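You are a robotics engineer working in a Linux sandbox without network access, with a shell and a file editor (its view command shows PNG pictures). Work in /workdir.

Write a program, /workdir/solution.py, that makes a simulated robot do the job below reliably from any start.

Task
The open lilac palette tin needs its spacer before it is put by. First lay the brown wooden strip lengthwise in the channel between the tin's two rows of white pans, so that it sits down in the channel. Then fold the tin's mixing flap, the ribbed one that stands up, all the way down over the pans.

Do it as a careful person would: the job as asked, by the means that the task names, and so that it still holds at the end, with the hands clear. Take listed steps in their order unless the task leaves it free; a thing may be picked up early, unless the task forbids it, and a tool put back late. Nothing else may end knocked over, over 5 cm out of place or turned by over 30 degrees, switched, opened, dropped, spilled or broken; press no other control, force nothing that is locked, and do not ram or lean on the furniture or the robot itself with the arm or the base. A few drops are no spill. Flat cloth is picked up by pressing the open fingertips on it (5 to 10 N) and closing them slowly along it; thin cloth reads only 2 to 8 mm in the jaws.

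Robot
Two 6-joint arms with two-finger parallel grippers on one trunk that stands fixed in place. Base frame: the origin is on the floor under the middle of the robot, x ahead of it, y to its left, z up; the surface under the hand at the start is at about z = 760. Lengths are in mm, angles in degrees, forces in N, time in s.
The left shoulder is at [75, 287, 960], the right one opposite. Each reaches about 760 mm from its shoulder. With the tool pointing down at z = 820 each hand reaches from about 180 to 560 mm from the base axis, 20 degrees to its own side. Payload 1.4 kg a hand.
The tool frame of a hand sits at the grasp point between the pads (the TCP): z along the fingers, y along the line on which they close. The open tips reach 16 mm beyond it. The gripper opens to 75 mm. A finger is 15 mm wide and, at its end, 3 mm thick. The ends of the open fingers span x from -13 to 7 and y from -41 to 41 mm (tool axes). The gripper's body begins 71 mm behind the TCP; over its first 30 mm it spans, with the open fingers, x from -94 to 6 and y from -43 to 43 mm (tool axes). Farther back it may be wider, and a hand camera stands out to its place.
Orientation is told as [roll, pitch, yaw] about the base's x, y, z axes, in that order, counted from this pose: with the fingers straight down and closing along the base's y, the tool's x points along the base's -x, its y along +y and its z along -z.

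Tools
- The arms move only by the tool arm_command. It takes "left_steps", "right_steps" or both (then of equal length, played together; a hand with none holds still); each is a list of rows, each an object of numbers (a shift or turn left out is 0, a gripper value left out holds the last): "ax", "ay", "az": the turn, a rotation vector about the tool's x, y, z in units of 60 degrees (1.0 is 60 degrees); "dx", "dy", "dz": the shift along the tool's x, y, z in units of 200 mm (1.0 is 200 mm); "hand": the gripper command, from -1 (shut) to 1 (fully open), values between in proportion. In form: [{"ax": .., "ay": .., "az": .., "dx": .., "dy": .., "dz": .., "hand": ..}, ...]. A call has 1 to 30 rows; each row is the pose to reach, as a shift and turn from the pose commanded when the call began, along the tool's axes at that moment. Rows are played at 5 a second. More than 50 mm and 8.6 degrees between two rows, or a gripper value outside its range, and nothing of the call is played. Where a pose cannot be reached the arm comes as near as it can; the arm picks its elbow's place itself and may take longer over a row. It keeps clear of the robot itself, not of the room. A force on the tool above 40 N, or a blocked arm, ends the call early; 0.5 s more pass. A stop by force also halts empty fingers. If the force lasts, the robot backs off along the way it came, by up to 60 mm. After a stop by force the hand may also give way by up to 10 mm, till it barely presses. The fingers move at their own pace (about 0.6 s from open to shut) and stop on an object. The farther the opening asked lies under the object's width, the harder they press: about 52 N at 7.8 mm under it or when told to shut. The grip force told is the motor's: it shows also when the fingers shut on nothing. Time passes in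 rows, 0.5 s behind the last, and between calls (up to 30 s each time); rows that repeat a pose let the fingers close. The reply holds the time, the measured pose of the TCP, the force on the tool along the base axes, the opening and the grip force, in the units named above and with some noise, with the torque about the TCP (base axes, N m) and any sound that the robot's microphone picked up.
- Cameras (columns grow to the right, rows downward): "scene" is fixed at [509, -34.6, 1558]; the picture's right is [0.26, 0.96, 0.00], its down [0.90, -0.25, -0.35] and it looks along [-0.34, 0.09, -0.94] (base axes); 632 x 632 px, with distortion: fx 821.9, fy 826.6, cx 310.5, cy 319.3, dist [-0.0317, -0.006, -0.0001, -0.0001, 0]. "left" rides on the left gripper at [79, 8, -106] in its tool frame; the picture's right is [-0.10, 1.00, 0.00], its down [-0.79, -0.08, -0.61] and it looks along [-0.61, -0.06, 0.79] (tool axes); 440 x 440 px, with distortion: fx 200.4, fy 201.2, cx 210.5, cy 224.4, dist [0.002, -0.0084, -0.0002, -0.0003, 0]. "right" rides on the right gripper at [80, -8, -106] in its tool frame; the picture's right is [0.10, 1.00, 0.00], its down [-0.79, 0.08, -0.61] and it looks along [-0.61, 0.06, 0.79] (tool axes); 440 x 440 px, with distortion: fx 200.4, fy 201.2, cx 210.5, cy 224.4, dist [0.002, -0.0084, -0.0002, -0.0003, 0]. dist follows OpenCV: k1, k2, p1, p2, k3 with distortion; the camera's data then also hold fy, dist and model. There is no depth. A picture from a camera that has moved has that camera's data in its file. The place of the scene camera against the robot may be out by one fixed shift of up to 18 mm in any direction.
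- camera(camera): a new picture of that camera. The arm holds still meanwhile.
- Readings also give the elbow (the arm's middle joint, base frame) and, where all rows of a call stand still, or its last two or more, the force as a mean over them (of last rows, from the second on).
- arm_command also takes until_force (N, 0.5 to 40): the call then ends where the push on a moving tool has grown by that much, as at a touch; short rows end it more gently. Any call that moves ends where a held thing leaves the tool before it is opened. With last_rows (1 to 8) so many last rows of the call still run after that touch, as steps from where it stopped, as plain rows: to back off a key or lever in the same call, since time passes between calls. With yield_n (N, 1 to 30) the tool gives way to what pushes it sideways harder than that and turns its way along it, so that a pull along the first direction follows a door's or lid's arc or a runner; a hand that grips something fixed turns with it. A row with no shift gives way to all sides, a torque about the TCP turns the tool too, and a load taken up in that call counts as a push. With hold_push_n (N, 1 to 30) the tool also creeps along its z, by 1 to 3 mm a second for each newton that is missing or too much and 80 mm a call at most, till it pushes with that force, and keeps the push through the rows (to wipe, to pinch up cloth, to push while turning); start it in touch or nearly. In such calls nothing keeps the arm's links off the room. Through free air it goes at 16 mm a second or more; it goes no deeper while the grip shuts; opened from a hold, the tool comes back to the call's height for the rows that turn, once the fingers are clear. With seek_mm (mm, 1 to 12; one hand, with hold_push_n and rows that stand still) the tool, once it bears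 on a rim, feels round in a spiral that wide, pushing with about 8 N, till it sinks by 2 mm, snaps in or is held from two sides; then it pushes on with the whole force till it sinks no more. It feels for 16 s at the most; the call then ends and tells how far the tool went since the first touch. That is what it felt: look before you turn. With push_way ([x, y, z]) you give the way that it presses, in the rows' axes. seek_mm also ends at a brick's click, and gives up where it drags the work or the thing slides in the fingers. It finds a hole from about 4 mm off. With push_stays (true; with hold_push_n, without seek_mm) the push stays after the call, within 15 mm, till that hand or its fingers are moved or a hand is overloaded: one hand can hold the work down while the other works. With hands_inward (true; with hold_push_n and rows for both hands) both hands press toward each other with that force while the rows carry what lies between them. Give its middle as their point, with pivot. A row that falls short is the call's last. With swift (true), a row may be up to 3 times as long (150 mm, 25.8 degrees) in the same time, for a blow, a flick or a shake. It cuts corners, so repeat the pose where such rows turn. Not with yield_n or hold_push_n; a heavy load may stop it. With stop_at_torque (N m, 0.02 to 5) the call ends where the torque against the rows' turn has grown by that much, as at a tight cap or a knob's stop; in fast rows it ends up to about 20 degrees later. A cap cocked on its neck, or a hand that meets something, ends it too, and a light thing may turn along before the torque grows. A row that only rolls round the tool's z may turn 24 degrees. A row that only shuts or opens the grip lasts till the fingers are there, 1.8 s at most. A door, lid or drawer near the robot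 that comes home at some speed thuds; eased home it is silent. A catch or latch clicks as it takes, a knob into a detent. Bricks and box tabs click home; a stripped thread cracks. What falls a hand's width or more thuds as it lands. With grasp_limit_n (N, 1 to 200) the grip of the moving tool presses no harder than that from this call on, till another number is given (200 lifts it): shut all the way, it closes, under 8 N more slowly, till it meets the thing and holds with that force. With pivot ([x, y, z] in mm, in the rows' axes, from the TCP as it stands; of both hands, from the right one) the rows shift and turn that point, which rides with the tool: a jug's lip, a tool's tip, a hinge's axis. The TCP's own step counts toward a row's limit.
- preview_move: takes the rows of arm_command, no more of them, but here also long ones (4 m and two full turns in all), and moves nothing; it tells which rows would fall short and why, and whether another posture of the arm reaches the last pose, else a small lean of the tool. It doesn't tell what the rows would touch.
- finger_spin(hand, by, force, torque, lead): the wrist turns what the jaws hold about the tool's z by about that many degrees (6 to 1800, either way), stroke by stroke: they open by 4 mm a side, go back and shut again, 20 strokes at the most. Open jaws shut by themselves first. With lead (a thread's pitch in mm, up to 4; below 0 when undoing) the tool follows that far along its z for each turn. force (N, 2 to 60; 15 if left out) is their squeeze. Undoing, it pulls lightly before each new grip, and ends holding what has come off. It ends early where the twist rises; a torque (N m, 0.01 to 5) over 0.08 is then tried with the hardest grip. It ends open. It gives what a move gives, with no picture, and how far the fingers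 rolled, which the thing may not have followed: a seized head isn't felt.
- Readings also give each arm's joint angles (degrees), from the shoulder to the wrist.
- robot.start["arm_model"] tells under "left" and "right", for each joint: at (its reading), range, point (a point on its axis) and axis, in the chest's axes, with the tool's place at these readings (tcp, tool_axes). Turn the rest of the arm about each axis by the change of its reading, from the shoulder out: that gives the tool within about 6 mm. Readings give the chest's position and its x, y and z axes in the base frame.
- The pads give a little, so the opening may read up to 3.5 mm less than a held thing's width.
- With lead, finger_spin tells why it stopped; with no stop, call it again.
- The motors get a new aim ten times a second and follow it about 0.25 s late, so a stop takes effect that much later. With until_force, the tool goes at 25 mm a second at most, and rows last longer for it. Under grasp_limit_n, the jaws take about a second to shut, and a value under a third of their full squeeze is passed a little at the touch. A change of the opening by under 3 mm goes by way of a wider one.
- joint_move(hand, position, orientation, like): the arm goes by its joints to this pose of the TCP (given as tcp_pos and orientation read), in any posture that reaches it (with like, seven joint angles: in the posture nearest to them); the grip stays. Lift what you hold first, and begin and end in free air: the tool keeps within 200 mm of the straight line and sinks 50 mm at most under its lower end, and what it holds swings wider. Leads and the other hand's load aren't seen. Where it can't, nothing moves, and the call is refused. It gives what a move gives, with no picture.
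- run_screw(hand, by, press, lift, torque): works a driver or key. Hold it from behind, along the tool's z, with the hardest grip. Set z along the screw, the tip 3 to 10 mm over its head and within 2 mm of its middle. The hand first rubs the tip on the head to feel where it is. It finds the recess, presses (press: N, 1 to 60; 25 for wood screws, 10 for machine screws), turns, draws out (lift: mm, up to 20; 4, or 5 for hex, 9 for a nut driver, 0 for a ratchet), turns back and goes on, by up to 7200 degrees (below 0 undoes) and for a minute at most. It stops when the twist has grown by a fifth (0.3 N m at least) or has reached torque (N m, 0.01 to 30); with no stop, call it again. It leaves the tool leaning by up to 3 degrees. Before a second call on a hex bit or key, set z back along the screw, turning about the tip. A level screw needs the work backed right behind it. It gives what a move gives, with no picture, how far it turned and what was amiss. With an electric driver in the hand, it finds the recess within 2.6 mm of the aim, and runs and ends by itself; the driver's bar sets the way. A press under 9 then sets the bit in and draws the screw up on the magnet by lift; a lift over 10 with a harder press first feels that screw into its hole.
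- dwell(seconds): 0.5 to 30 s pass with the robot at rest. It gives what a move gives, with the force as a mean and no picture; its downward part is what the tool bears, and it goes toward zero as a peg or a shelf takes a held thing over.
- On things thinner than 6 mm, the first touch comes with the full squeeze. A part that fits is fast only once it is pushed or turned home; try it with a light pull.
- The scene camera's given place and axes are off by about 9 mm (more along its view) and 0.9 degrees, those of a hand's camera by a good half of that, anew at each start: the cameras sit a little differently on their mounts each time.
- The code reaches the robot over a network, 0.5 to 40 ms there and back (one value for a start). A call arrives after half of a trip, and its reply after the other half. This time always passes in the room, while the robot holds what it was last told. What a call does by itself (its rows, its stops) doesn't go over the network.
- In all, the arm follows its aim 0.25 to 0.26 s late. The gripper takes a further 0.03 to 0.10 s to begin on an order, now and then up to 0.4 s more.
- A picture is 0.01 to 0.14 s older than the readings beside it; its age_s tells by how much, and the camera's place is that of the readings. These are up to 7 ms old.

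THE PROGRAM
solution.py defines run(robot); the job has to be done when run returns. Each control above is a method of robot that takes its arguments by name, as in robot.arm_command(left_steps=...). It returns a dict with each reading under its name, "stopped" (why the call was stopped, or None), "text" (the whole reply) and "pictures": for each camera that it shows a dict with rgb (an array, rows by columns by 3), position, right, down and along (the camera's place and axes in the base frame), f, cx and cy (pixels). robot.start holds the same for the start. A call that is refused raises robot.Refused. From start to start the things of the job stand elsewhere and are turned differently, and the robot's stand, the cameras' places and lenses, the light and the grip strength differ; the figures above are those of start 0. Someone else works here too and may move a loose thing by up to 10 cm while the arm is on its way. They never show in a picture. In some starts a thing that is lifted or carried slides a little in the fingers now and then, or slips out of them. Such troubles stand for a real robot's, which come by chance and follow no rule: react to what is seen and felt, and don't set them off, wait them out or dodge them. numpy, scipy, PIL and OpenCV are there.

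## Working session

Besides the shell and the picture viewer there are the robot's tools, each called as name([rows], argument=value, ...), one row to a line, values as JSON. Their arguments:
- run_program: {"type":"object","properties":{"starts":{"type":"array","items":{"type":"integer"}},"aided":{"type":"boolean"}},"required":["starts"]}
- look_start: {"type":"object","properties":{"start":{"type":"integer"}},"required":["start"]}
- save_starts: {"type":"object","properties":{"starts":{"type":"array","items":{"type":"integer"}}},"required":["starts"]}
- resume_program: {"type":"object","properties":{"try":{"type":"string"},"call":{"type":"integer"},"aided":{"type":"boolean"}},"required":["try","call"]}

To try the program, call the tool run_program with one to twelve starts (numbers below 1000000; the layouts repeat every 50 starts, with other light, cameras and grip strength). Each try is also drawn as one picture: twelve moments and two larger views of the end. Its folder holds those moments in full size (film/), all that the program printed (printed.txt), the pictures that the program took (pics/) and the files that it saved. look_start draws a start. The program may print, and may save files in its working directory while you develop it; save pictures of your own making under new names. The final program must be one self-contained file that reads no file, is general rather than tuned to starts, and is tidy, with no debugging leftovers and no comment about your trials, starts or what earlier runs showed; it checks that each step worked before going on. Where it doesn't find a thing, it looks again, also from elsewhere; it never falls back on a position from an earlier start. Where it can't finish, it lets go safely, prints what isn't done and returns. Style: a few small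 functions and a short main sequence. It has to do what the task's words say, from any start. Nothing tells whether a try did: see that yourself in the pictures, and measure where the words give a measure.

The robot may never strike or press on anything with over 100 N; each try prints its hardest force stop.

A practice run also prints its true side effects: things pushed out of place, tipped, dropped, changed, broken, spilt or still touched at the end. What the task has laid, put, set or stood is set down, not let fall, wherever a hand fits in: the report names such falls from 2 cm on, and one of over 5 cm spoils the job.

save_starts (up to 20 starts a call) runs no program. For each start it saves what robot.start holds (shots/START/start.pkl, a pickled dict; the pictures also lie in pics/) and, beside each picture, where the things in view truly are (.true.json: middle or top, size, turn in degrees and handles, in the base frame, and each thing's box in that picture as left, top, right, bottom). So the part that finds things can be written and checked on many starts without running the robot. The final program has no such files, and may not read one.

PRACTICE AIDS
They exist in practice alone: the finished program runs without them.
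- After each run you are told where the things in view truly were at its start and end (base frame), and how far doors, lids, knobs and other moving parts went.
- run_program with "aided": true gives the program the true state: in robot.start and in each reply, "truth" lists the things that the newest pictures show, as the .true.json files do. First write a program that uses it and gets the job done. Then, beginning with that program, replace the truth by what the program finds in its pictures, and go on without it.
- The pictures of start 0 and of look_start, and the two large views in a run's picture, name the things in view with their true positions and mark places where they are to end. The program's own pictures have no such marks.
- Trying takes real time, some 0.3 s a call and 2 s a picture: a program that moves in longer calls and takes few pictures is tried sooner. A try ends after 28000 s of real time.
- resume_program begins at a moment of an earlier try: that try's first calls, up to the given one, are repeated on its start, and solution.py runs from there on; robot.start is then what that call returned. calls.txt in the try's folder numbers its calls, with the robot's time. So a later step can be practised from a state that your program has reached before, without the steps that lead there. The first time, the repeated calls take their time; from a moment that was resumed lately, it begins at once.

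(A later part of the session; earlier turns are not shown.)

run_program(starts=[10,11,13,14,15,16,17,18,19,20], aided=true)

```text
start 10: the program ran to its end; ended at 179 s after 110 calls; force stops 0; side effects: none; picture: runs/021_start10/film.png
truly, at the start (base frame, mm): wooden strip middle [341.0, 137.0, 765.0], turned 127.0 degrees; pan rack channel top [459.0, -55.0, 765.0], turned -90.0 degrees; mixing flap middle [419.0, -55.0, 809.0], turned to 100.0 degrees (shut 0.0, open 184.0); palette tin middle [459.0, -55.0, 769.0], turned -90.0 degrees; half pan middle [440.0, -5.0, 770.0], turned -90.0 degrees; pan rack middle [459.0, -55.0, 768.0], turned -90.0 degrees; half pan middle [477.0, -105.0, 770.0], turned -90.0 degrees; half pan middle [477.0, -88.0, 770.0], turned -90.0 degrees; half pan middle [477.0, -72.0, 770.0], turned -90.0 degrees; half pan middle [477.0, -55.0, 770.0], turned -90.0 degrees; half pan middle [477.0, -38.0, 770.0], turned -90.0 degrees; half pan middle [477.0, -22.0, 770.0], turned -90.0 degrees; half pan middle [477.0, -5.0, 770.0], turned -90.0 degrees; palette lid middle [529.0, -55.0, 769.0], turned to 180.0 degrees (shut 0.0, open 180.0); paint tube middle [600.0, -274.0, 769.0], turned -87.0 degrees; paint tube middle [604.0, -306.0, 769.0], turned -90.0 degrees
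truly, at the end (base frame, mm): wooden strip middle [461.0, -56.0, 770.0], turned 90.0 degrees; pan rack channel top [461.0, -55.0, 765.0], turned -90.0 degrees; mixing flap middle [463.0, -55.0, 777.0], turned to -0.0 degrees (shut 0.0, open 184.0); steel ruler middle [460.0, 490.0, 761.0], turned -89.0 degrees; pencil middle [505.0, 469.0, 763.0], turned -93.0 degrees; paint tube middle [602.0, -389.0, 769.0], turned -91.0 degrees; paint tube middle [602.0, -333.0, 769.0], turned -89.0 degrees; paint tube middle [603.0, -413.0, 769.0], turned -86.0 degrees; paint tube middle [607.0, -358.0, 769.0], turned -86.0 degrees; paint tube middle [604.0, -306.0, 769.0], turned -90.0 degrees; watercolour paper sheet middle [595.0, 450.0, 760.0]; paint tube middle [600.0, -274.0, 769.0], turned -87.0 degrees; paint tube middle [612.0, -437.0, 769.0], turned -78.0 degrees; eraser middle [515.0, 620.0, 766.0], turned -65.0 degrees; tube cap middle [641.0, -389.0, 774.0], turned -91.0 degrees; tube cap middle [640.0, -332.0, 774.0], turned -89.0 degrees
truly, parts that move: mixing flap turns from 0 (shut) to 184 (open) degrees: 100 at the start, -0 to 100.3 on the way, -0 at the end; palette lid turns from 0 (shut) to 180 (open) degrees: 180 at the start, 180 to 180 on the way, 180 at the end; pan rack spring tab turns from -5 (shut) to 12 (open) degrees: -1.3 at the start, -1.3 to -1.3 on the way, -1.3 at the end; pan rack spring tab turns from -5 (shut) to 12 (open) degrees: -1.3 at the start, -1.3 to -1.3 on the way, -1.3 at the end; pan rack spring tab turns from -5 (shut) to 12 (open) degrees: -1.3 at the start, -1.4 to -1.3 on the way, -1.3 at the end; pan rack spring tab turns from -5 (shut) to 12 (open) degrees: -1.3 at the start, -1.3 to -1.3 on the way, -1.3 at the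 end; pan rack spring tab turns from -5 (shut) to 12 (open) degrees: -1.3 at the start, -1.3 to -1.3 on the way, -1.3 at the end; pan rack spring tab turns from -5 (shut) to 12 (open) degrees: -1.3 at the start, -1.3 to -1.3 on the way, -1.3 at the end
Done: the strip lies in the channel and the flap is down.

start 11: the program ran to its end; ended at 277 s after 145 calls; force stops 0; side effects: none; picture: runs/021_start11/film.png
truly, at the start (base frame, mm): wooden strip middle [448.0, 126.0, 766.0], turned 43.0 degrees; pan rack channel top [509.0, -55.0, 765.0], turned -90.0 degrees; mixing flap middle [469.0, -55.0, 809.0], turned to 100.0 degrees (shut 0.0, open 184.0); steel ruler middle [510.0, 490.0, 761.0], turned -89.0 degrees; pan rack spring tab middle [480.0, -105.0, 769.0], turned to -1.3 degrees (shut -5.0, open 12.0); pan rack spring tab middle [480.0, -88.0, 769.0], turned to -1.3 degrees (shut -5.0, open 12.0); pan rack spring tab middle [480.0, -72.0, 769.0], turned to -1.3 degrees (shut -5.0, open 12.0); half pan middle [490.0, -105.0, 770.0], turned -90.0 degrees; half pan middle [490.0, -88.0, 770.0], turned -90.0 degrees; pan rack spring tab middle [480.0, -55.0, 769.0], turned to -1.3 degrees (shut -5.0, open 12.0); half pan middle [490.0, -72.0, 770.0], turned -90.0 degrees; pan rack spring tab middle [480.0, -38.0, 769.0], turned to -1.3 degrees (shut -5.0, open 12.0); half pan middle [490.0, -55.0, 770.0], turned -90.0 degrees; pencil middle [555.0, 469.0, 763.0], turned -93.0 degrees; pan rack spring tab middle [480.0, -22.0, 769.0], turned to -1.3 degrees (shut -5.0, open 12.0); half pan middle [490.0, -38.0, 770.0], turned -90.0 degrees
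truly, at the end (base frame, mm): wooden strip middle [513.0, -55.0, 770.0], turned -89.0 degrees; pan rack channel top [514.0, -55.0, 765.0], turned -89.0 degrees; mixing flap middle [513.0, -55.0, 777.0], turned to -0.0 degrees (shut 0.0, open 184.0); steel ruler middle [510.0, 490.0, 761.0], turned -89.0 degrees; pencil middle [555.0, 469.0, 763.0], turned -93.0 degrees; paint tube middle [652.0, -389.0, 769.0], turned -91.0 degrees; paint tube middle [653.0, -413.0, 769.0], turned -86.0 degrees; watercolour paper sheet middle [645.0, 450.0, 760.0]; paint tube middle [654.0, -306.0, 769.0], turned -90.0 degrees; paint tube middle [650.0, -274.0, 769.0], turned -87.0 degrees; eraser middle [565.0, 620.0, 766.0], turned -65.0 degrees; paint tube middle [662.0, -437.0, 769.0], turned -78.0 degrees; palette tin middle [512.0, -55.0, 769.0], turned -89.0 degrees; pan rack middle [514.0, -55.0, 768.0], turned -89.0 degrees; tube cap middle [688.0, -272.0, 774.0], turned -87.0 degrees
truly, parts that move: mixing flap turns from 0 (shut) to 184 (open) degrees: 100 at the start, -0 to 100.2 on the way, -0 at the end; pan rack spring tab turns from -5 (shut) to 12 (open) degrees: -1.3 at the start, -1.3 to -1.3 on the way, -1.3 at the end; pan rack spring tab turns from -5 (shut) to 12 (open) degrees: -1.3 at the start, -1.3 to -1.3 on the way, -1.3 at the end; pan rack spring tab turns from -5 (shut) to 12 (open) degrees: -1.3 at the start, -1.3 to -1.3 on the way, -1.3 at the end; pan rack spring tab turns from -5 (shut) to 12 (open) degrees: -1.3 at the start, -1.3 to -1.3 on the way, -1.3 at the end; pan rack spring tab turns from -5 (shut) to 12 (open) degrees: -1.3 at the start, -1.3 to -1.3 on the way, -1.3 at the end; pan rack spring tab turns from -5 (shut) to 12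 (open) degrees: -1.3 at the start, -1.3 to -1.3 on the way, -1.3 at the end; pan rack spring tab turns from -5 (shut) to 12 (open) degrees: -1.3 at the start, -1.3 to -1.3 on the way, -1.3 at the end
Done: the strip lies in the channel and the flap is down.

start 13: the program ran to its end; ended at 179 s after 110 calls; force stops 0; side effects: none; picture: runs/021_start13/film.png
truly, at the start (base frame, mm): wooden strip middle [386.0, 107.0, 765.0], turned 159.0 degrees; pan rack channel top [509.0, -55.0, 765.0], turned -90.0 degrees; mixing flap middle [469.0, -55.0, 809.0], turned to 100.0 degrees (shut 0.0, open 184.0); steel ruler middle [510.0, 490.0, 761.0], turned -89.0 degrees; half pan middle [490.0, -105.0, 770.0], turned -90.0 degrees; half pan middle [490.0, -88.0, 770.0], turned -90.0 degrees; half pan middle [490.0, -72.0, 770.0], turned -90.0 degrees; half pan middle [490.0, -55.0, 770.0], turned -90.0 degrees; half pan middle [490.0, -38.0, 770.0], turned -90.0 degrees; half pan middle [527.0, -105.0, 770.0], turned -90.0 degrees; pencil middle [555.0, 469.0, 763.0], turned -93.0 degrees; half pan middle [490.0, -22.0, 770.0], turned -90.0 degrees; palette tin middle [509.0, -55.0, 769.0], turned -90.0 degrees; half pan middle [527.0, -89.0, 770.0], turned -90.0 degrees; pan rack middle [509.0, -55.0, 768.0], turned -90.0 degrees; half pan middle [527.0, -72.0, 770.0], turned -90.0 degrees
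truly, at the end (base frame, mm): wooden strip middle [511.0, -58.0, 770.0], turned 91.0 degrees; pan rack channel top [511.0, -56.0, 765.0], turned -90.0 degrees; mixing flap middle [510.0, -55.0, 777.0], turned to -0.0 degrees (shut 0.0, open 184.0); steel ruler middle [510.0, 490.0, 761.0], turned -89.0 degrees; paint tube middle [652.0, -389.0, 769.0], turned -91.0 degrees; paint tube middle [652.0, -333.0, 769.0], turned -89.0 degrees; paint tube middle [653.0, -413.0, 769.0], turned -86.0 degrees; paint tube middle [657.0, -358.0, 769.0], turned -86.0 degrees; paint tube middle [654.0, -306.0, 769.0], turned -90.0 degrees; watercolour paper sheet middle [645.0, 450.0, 760.0]; paint tube middle [650.0, -274.0, 769.0], turned -87.0 degrees; eraser middle [565.0, 620.0, 766.0], turned -65.0 degrees; paint tube middle [662.0, -437.0, 769.0], turned -78.0 degrees; palette tin middle [510.0, -55.0, 769.0], turned -90.0 degrees; pan rack middle [511.0, -56.0, 768.0], turned -90.0 degrees; tube cap middle [690.0, -332.0, 774.0], turned -89.0 degrees
truly, parts that move: mixing flap turns from 0 (shut) to 184 (open) degrees: 100 at the start, -0 to 100.2 on the way, -0 at the end; pan rack spring tab turns from -5 (shut) to 12 (open) degrees: -1.3 at the start, -1.4 to -1.3 on the way, -1.4 at the end; palette lid turns from 0 (shut) to 180 (open) degrees: 180 at the start, 180 to 180 on the way, 180 at the end; pan rack spring tab turns from -5 (shut) to 12 (open) degrees: -1.3 at the start, -1.3 to -1.3 on the way, -1.3 at the end; pan rack spring tab turns from -5 (shut) to 12 (open) degrees: -1.3 at the start, -1.3 to -1.3 on the way, -1.3 at the end; pan rack spring tab turns from -5 (shut) to 12 (open) degrees: -1.3 at the start, -1.3 to -1.3 on the way, -1.3 at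 the end; pan rack spring tab turns from -5 (shut) to 12 (open) degrees: -0 at the start, -0 to -0 on the way, -0 at the end; pan rack spring tab turns from -5 (shut) to 12 (open) degrees: -0 at the start, -0 to -0 on the way, -0 at the end
Done: the strip lies in the channel and the flap is down.

start 14: the program ran to its end; ended at 177 s after 116 calls; force stops 1, the hardest at 41 N; side effects: none; picture: runs/021_start14/film.png
truly, at the start (base frame, mm): wooden strip middle [314.0, 168.0, 765.0], turned 150.0 degrees; pan rack channel top [409.0, -5.0, 765.0], turned -90.0 degrees; mixing flap middle [369.0, -5.0, 809.0], turned to 100.0 degrees (shut 0.0, open 184.0); half pan middle [390.0, -55.0, 770.0], turned -90.0 degrees; half pan middle [390.0, -38.0, 770.0], turned -90.0 degrees; half pan middle [390.0, -22.0, 770.0], turned -90.0 degrees; half pan middle [390.0, -5.0, 770.0], turned -90.0 degrees; half pan middle [427.0, -55.0, 770.0], turned -90.0 degrees; half pan middle [427.0, -38.0, 770.0], turned -90.0 degrees; half pan middle [390.0, 12.0, 770.0], turned -90.0 degrees; half pan middle [427.0, -22.0, 770.0], turned -90.0 degrees; palette tin middle [409.0, -5.0, 769.0], turned -90.0 degrees; pan rack middle [409.0, -5.0, 768.0], turned -90.0 degrees; half pan middle [427.0, -5.0, 770.0], turned -90.0 degrees; half pan middle [390.0, 28.0, 770.0], turned -90.0 degrees; half pan middle [390.0, 45.0, 770.0], turned -90.0 degrees
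truly, at the end (base frame, mm): wooden strip middle [411.0, -3.0, 770.0], turned 91.0 degrees; pan rack channel top [411.0, -5.0, 765.0], turned -89.0 degrees; mixing flap middle [413.0, -4.0, 777.0], turned to -0.0 degrees (shut 0.0, open 184.0); steel ruler middle [410.0, 540.0, 761.0], turned -88.0 degrees; pencil middle [455.0, 520.0, 763.0], turned -93.0 degrees; paint tube middle [552.0, -338.0, 769.0], turned -91.0 degrees; paint tube middle [557.0, -308.0, 769.0], turned -86.0 degrees; paint tube middle [562.0, -387.0, 769.0], turned -77.0 degrees; paint tube middle [552.0, -283.0, 769.0], turned -89.0 degrees; paint tube middle [554.0, -256.0, 769.0], turned -90.0 degrees; watercolour paper sheet middle [545.0, 500.0, 760.0]; paint tube middle [550.0, -224.0, 769.0], turned -87.0 degrees; tube cap middle [590.0, -282.0, 774.0], turned -89.0 degrees; tube cap middle [592.0, -256.0, 774.0], turned -90.0 degrees; tube cap middle [588.0, -222.0, 774.0], turned -87.0 degrees; eraser middle [465.0, 670.0, 766.0], turned -65.0 degrees
truly, parts that move: mixing flap turns from 0 (shut) to 184 (open) degrees: 100 at the start, -0 to 100.2 on the way, -0 at the end; pan rack spring tab turns from -5 (shut) to 12 (open) degrees: -1.3 at the start, -1.3 to -1.3 on the way, -1.3 at the end; pan rack spring tab turns from -5 (shut) to 12 (open) degrees: -1.3 at the start, -1.3 to -1.3 on the way, -1.3 at the end; pan rack spring tab turns from -5 (shut) to 12 (open) degrees: -1.3 at the start, -1.3 to -1.3 on the way, -1.3 at the end; pan rack spring tab turns from -5 (shut) to 12 (open) degrees: -1.3 at the start, -1.3 to -1.3 on the way, -1.3 at the end; pan rack spring tab turns from -5 (shut) to 12 (open) degrees: -1.3 at the start, -1.4 to -1.3 on the way, -1.4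 at the end; palette lid turns from 0 (shut) to 180 (open) degrees: 180 at the start, 180 to 180 on the way, 180 at the end; pan rack spring tab turns from -5 (shut) to 12 (open) degrees: -1.3 at the start, -1.3 to -1.3 on the way, -1.3 at the end
Done: the strip lies in the channel and the flap is down.

start 15: the program ran to its end; ended at 142 s after 76 calls; force stops 0; side effects: none; picture: runs/021_start15/film.png
truly, at the start (base frame, mm): wooden strip middle [375.0, 54.0, 765.0], turned 28.0 degrees; pan rack channel top [509.0, -105.0, 765.0], turned -90.0 degrees; mixing flap middle [469.0, -105.0, 809.0], turned to 100.0 degrees (shut 0.0, open 184.0); half pan middle [490.0, -155.0, 770.0], turned -90.0 degrees; half pan middle [490.0, -138.0, 770.0], turned -90.0 degrees; half pan middle [490.0, -122.0, 770.0], turned -90.0 degrees; half pan middle [490.0, -105.0, 770.0], turned -90.0 degrees; half pan middle [490.0, -88.0, 770.0], turned -90.0 degrees; half pan middle [527.0, -155.0, 770.0], turned -90.0 degrees; half pan middle [527.0, -139.0, 770.0], turned -90.0 degrees; palette tin middle [509.0, -105.0, 769.0], turned -90.0 degrees; pan rack middle [509.0, -105.0, 768.0], turned -90.0 degrees; half pan middle [490.0, -72.0, 770.0], turned -90.0 degrees; half pan middle [527.0, -122.0, 770.0], turned -90.0 degrees; half pan middle [527.0, -105.0, 770.0], turned -90.0 degrees; half pan middle [490.0, -55.0, 770.0], turned -90.0 degrees
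truly, at the end (base frame, mm): wooden strip middle [508.0, -106.0, 770.0], turned 90.0 degrees; pan rack channel top [509.0, -106.0, 765.0], turned -90.0 degrees; mixing flap middle [510.0, -105.0, 777.0], turned to -0.0 degrees (shut 0.0, open 184.0); steel ruler middle [510.0, 440.0, 761.0], turned -89.0 degrees; pencil middle [555.0, 419.0, 763.0], turned -93.0 degrees; half pan middle [527.0, -139.0, 770.0], turned -90.0 degrees; half pan middle [527.0, -123.0, 770.0], turned -90.0 degrees; pan rack middle [509.0, -106.0, 768.0], turned -90.0 degrees; eraser middle [565.0, 570.0, 766.0], turned -65.0 degrees; palette tin middle [509.0, -105.0, 769.0], turned -90.0 degrees; half pan middle [527.0, -105.0, 770.0], turned -91.0 degrees; paint tube middle [652.0, -383.0, 769.0], turned -89.0 degrees; paint tube middle [650.0, -324.0, 769.0], turned -87.0 degrees; half pan middle [491.0, -72.0, 770.0], turned -90.0 degrees; paint tube middle [654.0, -356.0, 769.0], turned -90.0 degrees; watercolour paper sheet middle [645.0, 400.0, 760.0]
truly, parts that move: mixing flap turns from 0 (shut) to 184 (open) degrees: 100 at the start, -0 to 100.1 on the way, -0 at the end; palette lid turns from 0 (shut) to 180 (open) degrees: 180 at the start, 180 to 180 on the way, 180 at the end; pan rack spring tab turns from -5 (shut) to 12 (open) degrees: -1.3 at the start, -1.3 to -1.3 on the way, -1.3 at the end; pan rack spring tab turns from -5 (shut) to 12 (open) degrees: -1.3 at the start, -1.3 to -1.3 on the way, -1.3 at the end; pan rack spring tab turns from -5 (shut) to 12 (open) degrees: -1.3 at the start, -1.3 to -1.3 on the way, -1.3 at the end; pan rack spring tab turns from -5 (shut) to 12 (open) degrees: -1.3 at the start, -1.3 to -1.3 on the way, -1.3 at the end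; pan rack spring tab turns from -5 (shut) to 12 (open) degrees: 0.1 at the start, 0.1 to 0.1 on the way, 0.1 at the end; pan rack spring tab turns from -5 (shut) to 12 (open) degrees: -0 at the start, -0 to -0 on the way, -0 at the end
Done: the strip lies in the channel and the flap is down.

start 16: the program ran to its end; ended at 181 s after 112 calls; force stops 0; side effects: none; picture: runs/021_start16/film.png
truly, at the start (base frame, mm): wooden strip middle [429.0, 108.0, 765.0], turned -11.0 degrees; pan rack channel top [509.0, -55.0, 765.0], turned -90.0 degrees; mixing flap middle [469.0, -55.0, 809.0], turned to 100.0 degrees (shut 0.0, open 184.0); half pan middle [490.0, -105.0, 770.0], turned -90.0 degrees; half pan middle [490.0, -88.0, 770.0], turned -90.0 degrees; half pan middle [490.0, -72.0, 770.0], turned -90.0 degrees; half pan middle [490.0, -55.0, 770.0], turned -90.0 degrees; steel ruler middle [510.0, 490.0, 761.0], turned -89.0 degrees; half pan middle [490.0, -38.0, 770.0], turned -90.0 degrees; half pan middle [490.0, -22.0, 770.0], turned -90.0 degrees; palette tin middle [509.0, -55.0, 769.0], turned -90.0 degrees; pan rack middle [509.0, -55.0, 768.0], turned -90.0 degrees; half pan middle [527.0, -105.0, 770.0], turned -90.0 degrees; half pan middle [490.0, -5.0, 770.0], turned -90.0 degrees; half pan middle [527.0, -89.0, 770.0], turned -90.0 degrees; half pan middle [527.0, -72.0, 770.0], turned -90.0 degrees
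truly, at the end (base frame, mm): wooden strip middle [511.0, -57.0, 770.0], turned -89.0 degrees; pan rack channel top [511.0, -55.0, 765.0], turned -89.0 degrees; mixing flap middle [511.0, -55.0, 777.0], turned to -0.0 degrees (shut 0.0, open 184.0); steel ruler middle [510.0, 490.0, 761.0], turned -89.0 degrees; pencil middle [555.0, 469.0, 763.0], turned -93.0 degrees; paint tube middle [652.0, -389.0, 769.0], turned -91.0 degrees; paint tube middle [652.0, -333.0, 769.0], turned -89.0 degrees; paint tube middle [653.0, -413.0, 769.0], turned -86.0 degrees; paint tube middle [657.0, -358.0, 769.0], turned -86.0 degrees; paint tube middle [654.0, -306.0, 769.0], turned -90.0 degrees; watercolour paper sheet middle [645.0, 450.0, 760.0]; paint tube middle [650.0, -274.0, 769.0], turned -87.0 degrees; paint tube middle [662.0, -437.0, 769.0], turned -78.0 degrees; eraser middle [565.0, 620.0, 766.0], turned -65.0 degrees; palette tin middle [511.0, -55.0, 769.0], turned -89.0 degrees; pan rack middle [511.0, -55.0, 768.0], turned -89.0 degrees
truly, parts that move: mixing flap turns from 0 (shut) to 184 (open) degrees: 100 at the start, -0 to 100.1 on the way, -0 at the end; pan rack spring tab turns from -5 (shut) to 12 (open) degrees: -1.3 at the start, -1.3 to -1.3 on the way, -1.3 at the end; pan rack spring tab turns from -5 (shut) to 12 (open) degrees: -1.3 at the start, -1.3 to -1.3 on the way, -1.3 at the end; pan rack spring tab turns from -5 (shut) to 12 (open) degrees: -1.3 at the start, -1.4 to -1.3 on the way, -1.4 at the end; palette lid turns from 0 (shut) to 180 (open) degrees: 180 at the start, 180 to 180 on the way, 180 at the end; pan rack spring tab turns from -5 (shut) to 12 (open) degrees: -1.3 at the start, -1.3 to -1.3 on the way, -1.3 at the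 end; pan rack spring tab turns from -5 (shut) to 12 (open) degrees: -1.3 at the start, -1.3 to -1.3 on the way, -1.3 at the end; pan rack spring tab turns from -5 (shut) to 12 (open) degrees: -1.3 at the start, -1.3 to -1.3 on the way, -1.3 at the end
Done: the strip lies in the channel and the flap is down.

start 17: the program ran to its end; ended at 567 s after 502 calls; force stops 0; side effects: none; picture: runs/021_start17/film.png
truly, at the start (base frame, mm): wooden strip middle [315.0, 157.0, 765.0], turned 19.0 degrees; pan rack channel top [409.0, -5.0, 765.0], turned -90.0 degrees; mixing flap middle [369.0, -5.0, 809.0], turned to 100.0 degrees (shut 0.0, open 184.0); half pan middle [390.0, -55.0, 770.0], turned -90.0 degrees; half pan middle [427.0, -55.0, 770.0], turned -90.0 degrees; half pan middle [390.0, -38.0, 770.0], turned -90.0 degrees; half pan middle [427.0, -38.0, 770.0], turned -90.0 degrees; half pan middle [390.0, -22.0, 770.0], turned -90.0 degrees; half pan middle [427.0, -22.0, 770.0], turned -90.0 degrees; half pan middle [390.0, -5.0, 770.0], turned -90.0 degrees; palette tin middle [409.0, -5.0, 769.0], turned -90.0 degrees; pan rack middle [409.0, -5.0, 768.0], turned -90.0 degrees; half pan middle [427.0, -5.0, 770.0], turned -90.0 degrees; half pan middle [390.0, 12.0, 770.0], turned -90.0 degrees; half pan middle [427.0, 12.0, 770.0], turned -90.0 degrees; paint tube middle [550.0, -224.0, 769.0], turned -87.0 degrees
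truly, at the end (base frame, mm): wooden strip middle [315.0, 157.0, 765.0], turned 19.0 degrees; pan rack channel top [409.0, -5.0, 765.0], turned -90.0 degrees; mixing flap middle [369.0, -5.0, 809.0], turned to 100.0 degrees (shut 0.0, open 184.0); steel ruler middle [410.0, 540.0, 761.0], turned -89.0 degrees; pencil middle [455.0, 519.0, 763.0], turned -93.0 degrees; paint tube middle [553.0, -363.0, 769.0], turned -86.0 degrees; paint tube middle [552.0, -339.0, 769.0], turned -91.0 degrees; paint tube middle [557.0, -308.0, 769.0], turned -86.0 degrees; paint tube middle [562.0, -387.0, 769.0], turned -78.0 degrees; paint tube middle [552.0, -283.0, 769.0], turned -89.0 degrees; paint tube middle [554.0, -256.0, 769.0], turned -90.0 degrees; watercolour paper sheet middle [545.0, 500.0, 760.0]; paint tube middle [550.0, -224.0, 769.0], turned -87.0 degrees; tube cap middle [591.0, -360.0, 774.0], turned -86.0 degrees; tube cap middle [591.0, -339.0, 774.0], turned -91.0 degrees; tube cap middle [599.0, -379.0, 774.0], turned -78.0 degrees
truly, parts that move: mixing flap turns from 0 (shut) to 184 (open) degrees: 100 at the start, 100 to 100 on the way, 100 at the end
Not done: the strip is not laid and the flap is not folded (the strip would not go into the channel).

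start 18: the program ran to its end; ended at 145 s after 81 calls; force stops 0; side effects: none; picture: runs/021_start18/film.png
truly, at the start (base frame, mm): wooden strip middle [384.0, 135.0, 765.0], turned -61.0 degrees; pan rack channel top [509.0, -55.0, 765.0], turned -90.0 degrees; mixing flap middle [469.0, -55.0, 809.0], turned to 100.0 degrees (shut 0.0, open 184.0); half pan middle [490.0, -105.0, 770.0], turned -90.0 degrees; half pan middle [490.0, -88.0, 770.0], turned -90.0 degrees; half pan middle [490.0, -72.0, 770.0], turned -90.0 degrees; half pan middle [527.0, -105.0, 770.0], turned -90.0 degrees; half pan middle [490.0, -55.0, 770.0], turned -90.0 degrees; half pan middle [527.0, -89.0, 770.0], turned -90.0 degrees; half pan middle [490.0, -38.0, 770.0], turned -90.0 degrees; half pan middle [527.0, -72.0, 770.0], turned -90.0 degrees; palette tin middle [509.0, -55.0, 769.0], turned -90.0 degrees; pan rack middle [509.0, -55.0, 768.0], turned -90.0 degrees; half pan middle [490.0, -5.0, 770.0], turned -90.0 degrees; half pan middle [527.0, -55.0, 770.0], turned -90.0 degrees; half pan middle [490.0, -22.0, 770.0], turned -90.0 degrees
truly, at the end (base frame, mm): wooden strip middle [513.0, -58.0, 770.0], turned -90.0 degrees; pan rack channel top [513.0, -56.0, 765.0], turned -90.0 degrees; mixing flap middle [512.0, -55.0, 777.0], turned to -0.0 degrees (shut 0.0, open 184.0); steel ruler middle [510.0, 490.0, 761.0], turned -89.0 degrees; pencil middle [555.0, 469.0, 763.0], turned -93.0 degrees; paint tube middle [652.0, -389.0, 769.0], turned -91.0 degrees; paint tube middle [652.0, -333.0, 769.0], turned -89.0 degrees; paint tube middle [653.0, -413.0, 769.0], turned -86.0 degrees; paint tube middle [657.0, -358.0, 769.0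], turned -86.0 degrees; paint tube middle [654.0, -306.0, 769.0], turned -90.0 degrees; half pan middle [532.0, -89.0, 770.0], turned -90.0 degrees; watercolour paper sheet middle [645.0, 450.0, 760.0]; paint tube middle [650.0, -274.0, 769.0], turned -87.0 degrees; paint tube middle [662.0, -437.0, 769.0], turned -78.0 degrees; eraser middle [565.0, 620.0, 766.0], turned -65.0 degrees; half pan middle [532.0, -73.0, 770.0], turned -90.0 degrees
truly, parts that move: mixing flap turns from 0 (shut) to 184 (open) degrees: 100 at the start, -0 to 100.2 on the way, -0 at the end; palette lid turns from 0 (shut) to 180 (open) degrees: 180 at the start, 180 to 180 on the way, 180 at the end; pan rack spring tab turns from -5 (shut) to 12 (open) degrees: -1.3 at the start, -1.3 to -1.3 on the way, -1.3 at the end; pan rack spring tab turns from -5 (shut) to 12 (open) degrees: -1.3 at the start, -1.3 to -1.3 on the way, -1.3 at the end; pan rack spring tab turns from -5 (shut) to 12 (open) degrees: -1.3 at the start, -1.3 to -1.3 on the way, -1.3 at the end; pan rack spring tab turns from -5 (shut) to 12 (open) degrees: -1.3 at the start, -1.3 to -1.3 on the way, -1.3 at the end; pan rack spring tab turns from -5 (shut) to 12 (open) degrees: -1.3 at the start, -1.3 to -1.3 on the way, -1.3 at the end; pan rack spring tab turns from -5 (shut) to 12 (open) degrees: -1.7 at the start, -1.7 to -1.7 on the way, -1.7 at the end
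Done: the strip lies in the channel and the flap is down.

start 19: the program ran to its end; ended at 172 s after 109 calls; force stops 0; side effects: none; picture: runs/021_start19/film.png
truly, at the start (base frame, mm): wooden strip middle [378.0, 67.0, 765.0], turned -79.0 degrees; pan rack channel top [459.0, -105.0, 765.0], turned -90.0 degrees; mixing flap middle [419.0, -105.0, 809.0], turned to 100.0 degrees (shut 0.0, open 184.0); half pan middle [440.0, -155.0, 770.0], turned -90.0 degrees; half pan middle [440.0, -138.0, 770.0], turned -90.0 degrees; half pan middle [477.0, -155.0, 770.0], turned -90.0 degrees; half pan middle [440.0, -122.0, 770.0], turned -90.0 degrees; half pan middle [477.0, -138.0, 770.0], turned -90.0 degrees; half pan middle [440.0, -105.0, 770.0], turned -90.0 degrees; half pan middle [440.0, -55.0, 770.0], turned -90.0 degrees; half pan middle [477.0, -122.0, 770.0], turned -90.0 degrees; palette tin middle [459.0, -105.0, 769.0], turned -90.0 degrees; pan rack middle [459.0, -105.0, 768.0], turned -90.0 degrees; half pan middle [440.0, -72.0, 770.0], turned -90.0 degrees; half pan middle [440.0, -88.0, 770.0], turned -90.0 degrees; half pan middle [477.0, -105.0, 770.0], turned -90.0 degrees
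truly, at the end (base frame, mm): wooden strip middle [460.0, -106.0, 770.0], turned -90.0 degrees; pan rack channel top [460.0, -106.0, 765.0], turned -90.0 degrees; mixing flap middle [460.0, -105.0, 777.0], turned to -0.0 degrees (shut 0.0, open 184.0); steel ruler middle [460.0, 440.0, 761.0], turned -89.0 degrees; pencil middle [505.0, 419.0, 763.0], turned -93.0 degrees; eraser middle [515.0, 570.0, 766.0], turned -65.0 degrees; watercolour paper sheet middle [595.0, 400.0, 760.0]; paint tube middle [602.0, -383.0, 769.0], turned -89.0 degrees; paint tube middle [600.0, -324.0, 769.0], turned -87.0 degrees; paint tube middle [604.0, -356.0, 769.0], turned -90.0 degrees; paint tube middle [607.0, -408.0, 769.0], turned -86.0 degrees; paint tube middle [602.0, -439.0, 769.0], turned -91.0 degrees; pan rack middle [460.0, -106.0, 768.0], turned -90.0 degrees; palette tin middle [460.0, -105.0, 769.0], turned -90.0 degrees; paint tube middle [603.0, -463.0, 769.0], turned -86.0 degrees; paint tube middle [612.0, -487.0, 769.0], turned -78.0 degrees
truly, parts that move: mixing flap turns from 0 (shut) to 184 (open) degrees: 100 at the start, -0 to 100.2 on the way, -0 at the end; pan rack spring tab turns from -5 (shut) to 12 (open) degrees: -1.3 at the start, -1.4 to -1.3 on the way, -1.4 at the end; palette lid turns from 0 (shut) to 180 (open) degrees: 180 at the start, 180 to 180 on the way, 180 at the end; pan rack spring tab turns from -5 (shut) to 12 (open) degrees: -1.3 at the start, -1.3 to -1.3 on the way, -1.3 at the end; pan rack spring tab turns from -5 (shut) to 12 (open) degrees: -1.3 at the start, -1.3 to -1.3 on the way, -1.3 at the end; pan rack spring tab turns from -5 (shut) to 12 (open) degrees: -1.3 at the start, -1.3 to -1.3 on the way, -1.3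 at the end; pan rack spring tab turns from -5 (shut) to 12 (open) degrees: -1.3 at the start, -1.3 to -1.3 on the way, -1.3 at the end; pan rack spring tab turns from -5 (shut) to 12 (open) degrees: -0.9 at the start, -1.3 to -0.9 on the way, -1.3 at the end
Done: the strip lies in the channel and the flap is down.

start 20: the program ran to its end; ended at 137 s after 74 calls; force stops 0; side effects: none; picture: runs/021_start20/film.png
truly, at the start (base frame, mm): wooden strip middle [330.0, 101.0, 765.0], turned 18.0 degrees; pan rack channel top [409.0, -55.0, 765.0], turned -90.0 degrees; mixing flap middle [369.0, -55.0, 809.0], turned to 100.0 degrees (shut 0.0, open 184.0); half pan middle [390.0, -105.0, 770.0], turned -90.0 degrees; half pan middle [427.0, -105.0, 770.0], turned -90.0 degrees; half pan middle [390.0, -88.0, 770.0], turned -90.0 degrees; half pan middle [427.0, -88.0, 770.0], turned -90.0 degrees; half pan middle [390.0, -72.0, 770.0], turned -90.0 degrees; half pan middle [427.0, -72.0, 770.0], turned -90.0 degrees; half pan middle [390.0, -55.0, 770.0], turned -90.0 degrees; palette tin middle [409.0, -55.0, 769.0], turned -90.0 degrees; pan rack middle [409.0, -55.0, 768.0], turned -90.0 degrees; half pan middle [427.0, -55.0, 770.0], turned -90.0 degrees; half pan middle [390.0, -38.0, 770.0], turned -90.0 degrees; half pan middle [427.0, -38.0, 770.0], turned -90.0 degrees; paint tube middle [550.0, -274.0, 769.0], turned -87.0 degrees
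truly, at the end (base frame, mm): wooden strip middle [412.0, -56.0, 770.0], turned 90.0 degrees; pan rack channel top [412.0, -56.0, 765.0], turned -90.0 degrees; mixing flap middle [411.0, -55.0, 777.0], turned to -0.0 degrees (shut 0.0, open 184.0); steel ruler middle [410.0, 490.0, 761.0], turned -89.0 degrees; pencil middle [455.0, 469.0, 763.0], turned -93.0 degrees; paint tube middle [552.0, -389.0, 769.0], turned -91.0 degrees; paint tube middle [552.0, -333.0, 769.0], turned -89.0 degrees; paint tube middle [553.0, -413.0, 769.0], turned -86.0 degrees; paint tube middle [557.0, -358.0, 769.0], turned -86.0 degrees; paint tube middle [554.0, -306.0, 769.0], turned -90.0 degrees; watercolour paper sheet middle [545.0, 450.0, 760.0]; paint tube middle [550.0, -274.0, 769.0], turned -87.0 degrees; paint tube middle [562.0, -437.0, 769.0], turned -78.0 degrees; tube cap middle [591.0, -389.0, 774.0], turned -91.0 degrees; tube cap middle [590.0, -332.0, 774.0], turned -89.0 degrees; tube cap middle [591.0, -410.0, 774.0], turned -86.0 degrees
truly, parts that move: mixing flap turns from 0 (shut) to 184 (open) degrees: 100 at the start, -0 to 100.2 on the way, -0 at the end; pan rack spring tab turns from -5 (shut) to 12 (open) degrees: -1.3 at the start, -1.3 to -1.3 on the way, -1.3 at the end; pan rack spring tab turns from -5 (shut) to 12 (open) degrees: -1.3 at the start, -1.3 to -1.3 on the way, -1.3 at the end; pan rack spring tab turns from -5 (shut) to 12 (open) degrees: -1.3 at the start, -1.4 to -1.3 on the way, -1.4 at the end; palette lid turns from 0 (shut) to 180 (open) degrees: 180 at the start, 180 to 180 on the way, 180 at the end; pan rack spring tab turns from -5 (shut) to 12 (open) degrees: -1.3 at the start, -1.3 to -1.3 on the way, -1.3 at the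 end; pan rack spring tab turns from -5 (shut) to 12 (open) degrees: -1.3 at the start, -1.3 to -1.3 on the way, -1.3 at the end; pan rack spring tab turns from -5 (shut) to 12 (open) degrees: -1.3 at the start, -1.3 to -1.3 on the way, -1.3 at the end
Done: the strip lies in the channel and the flap is down.
```

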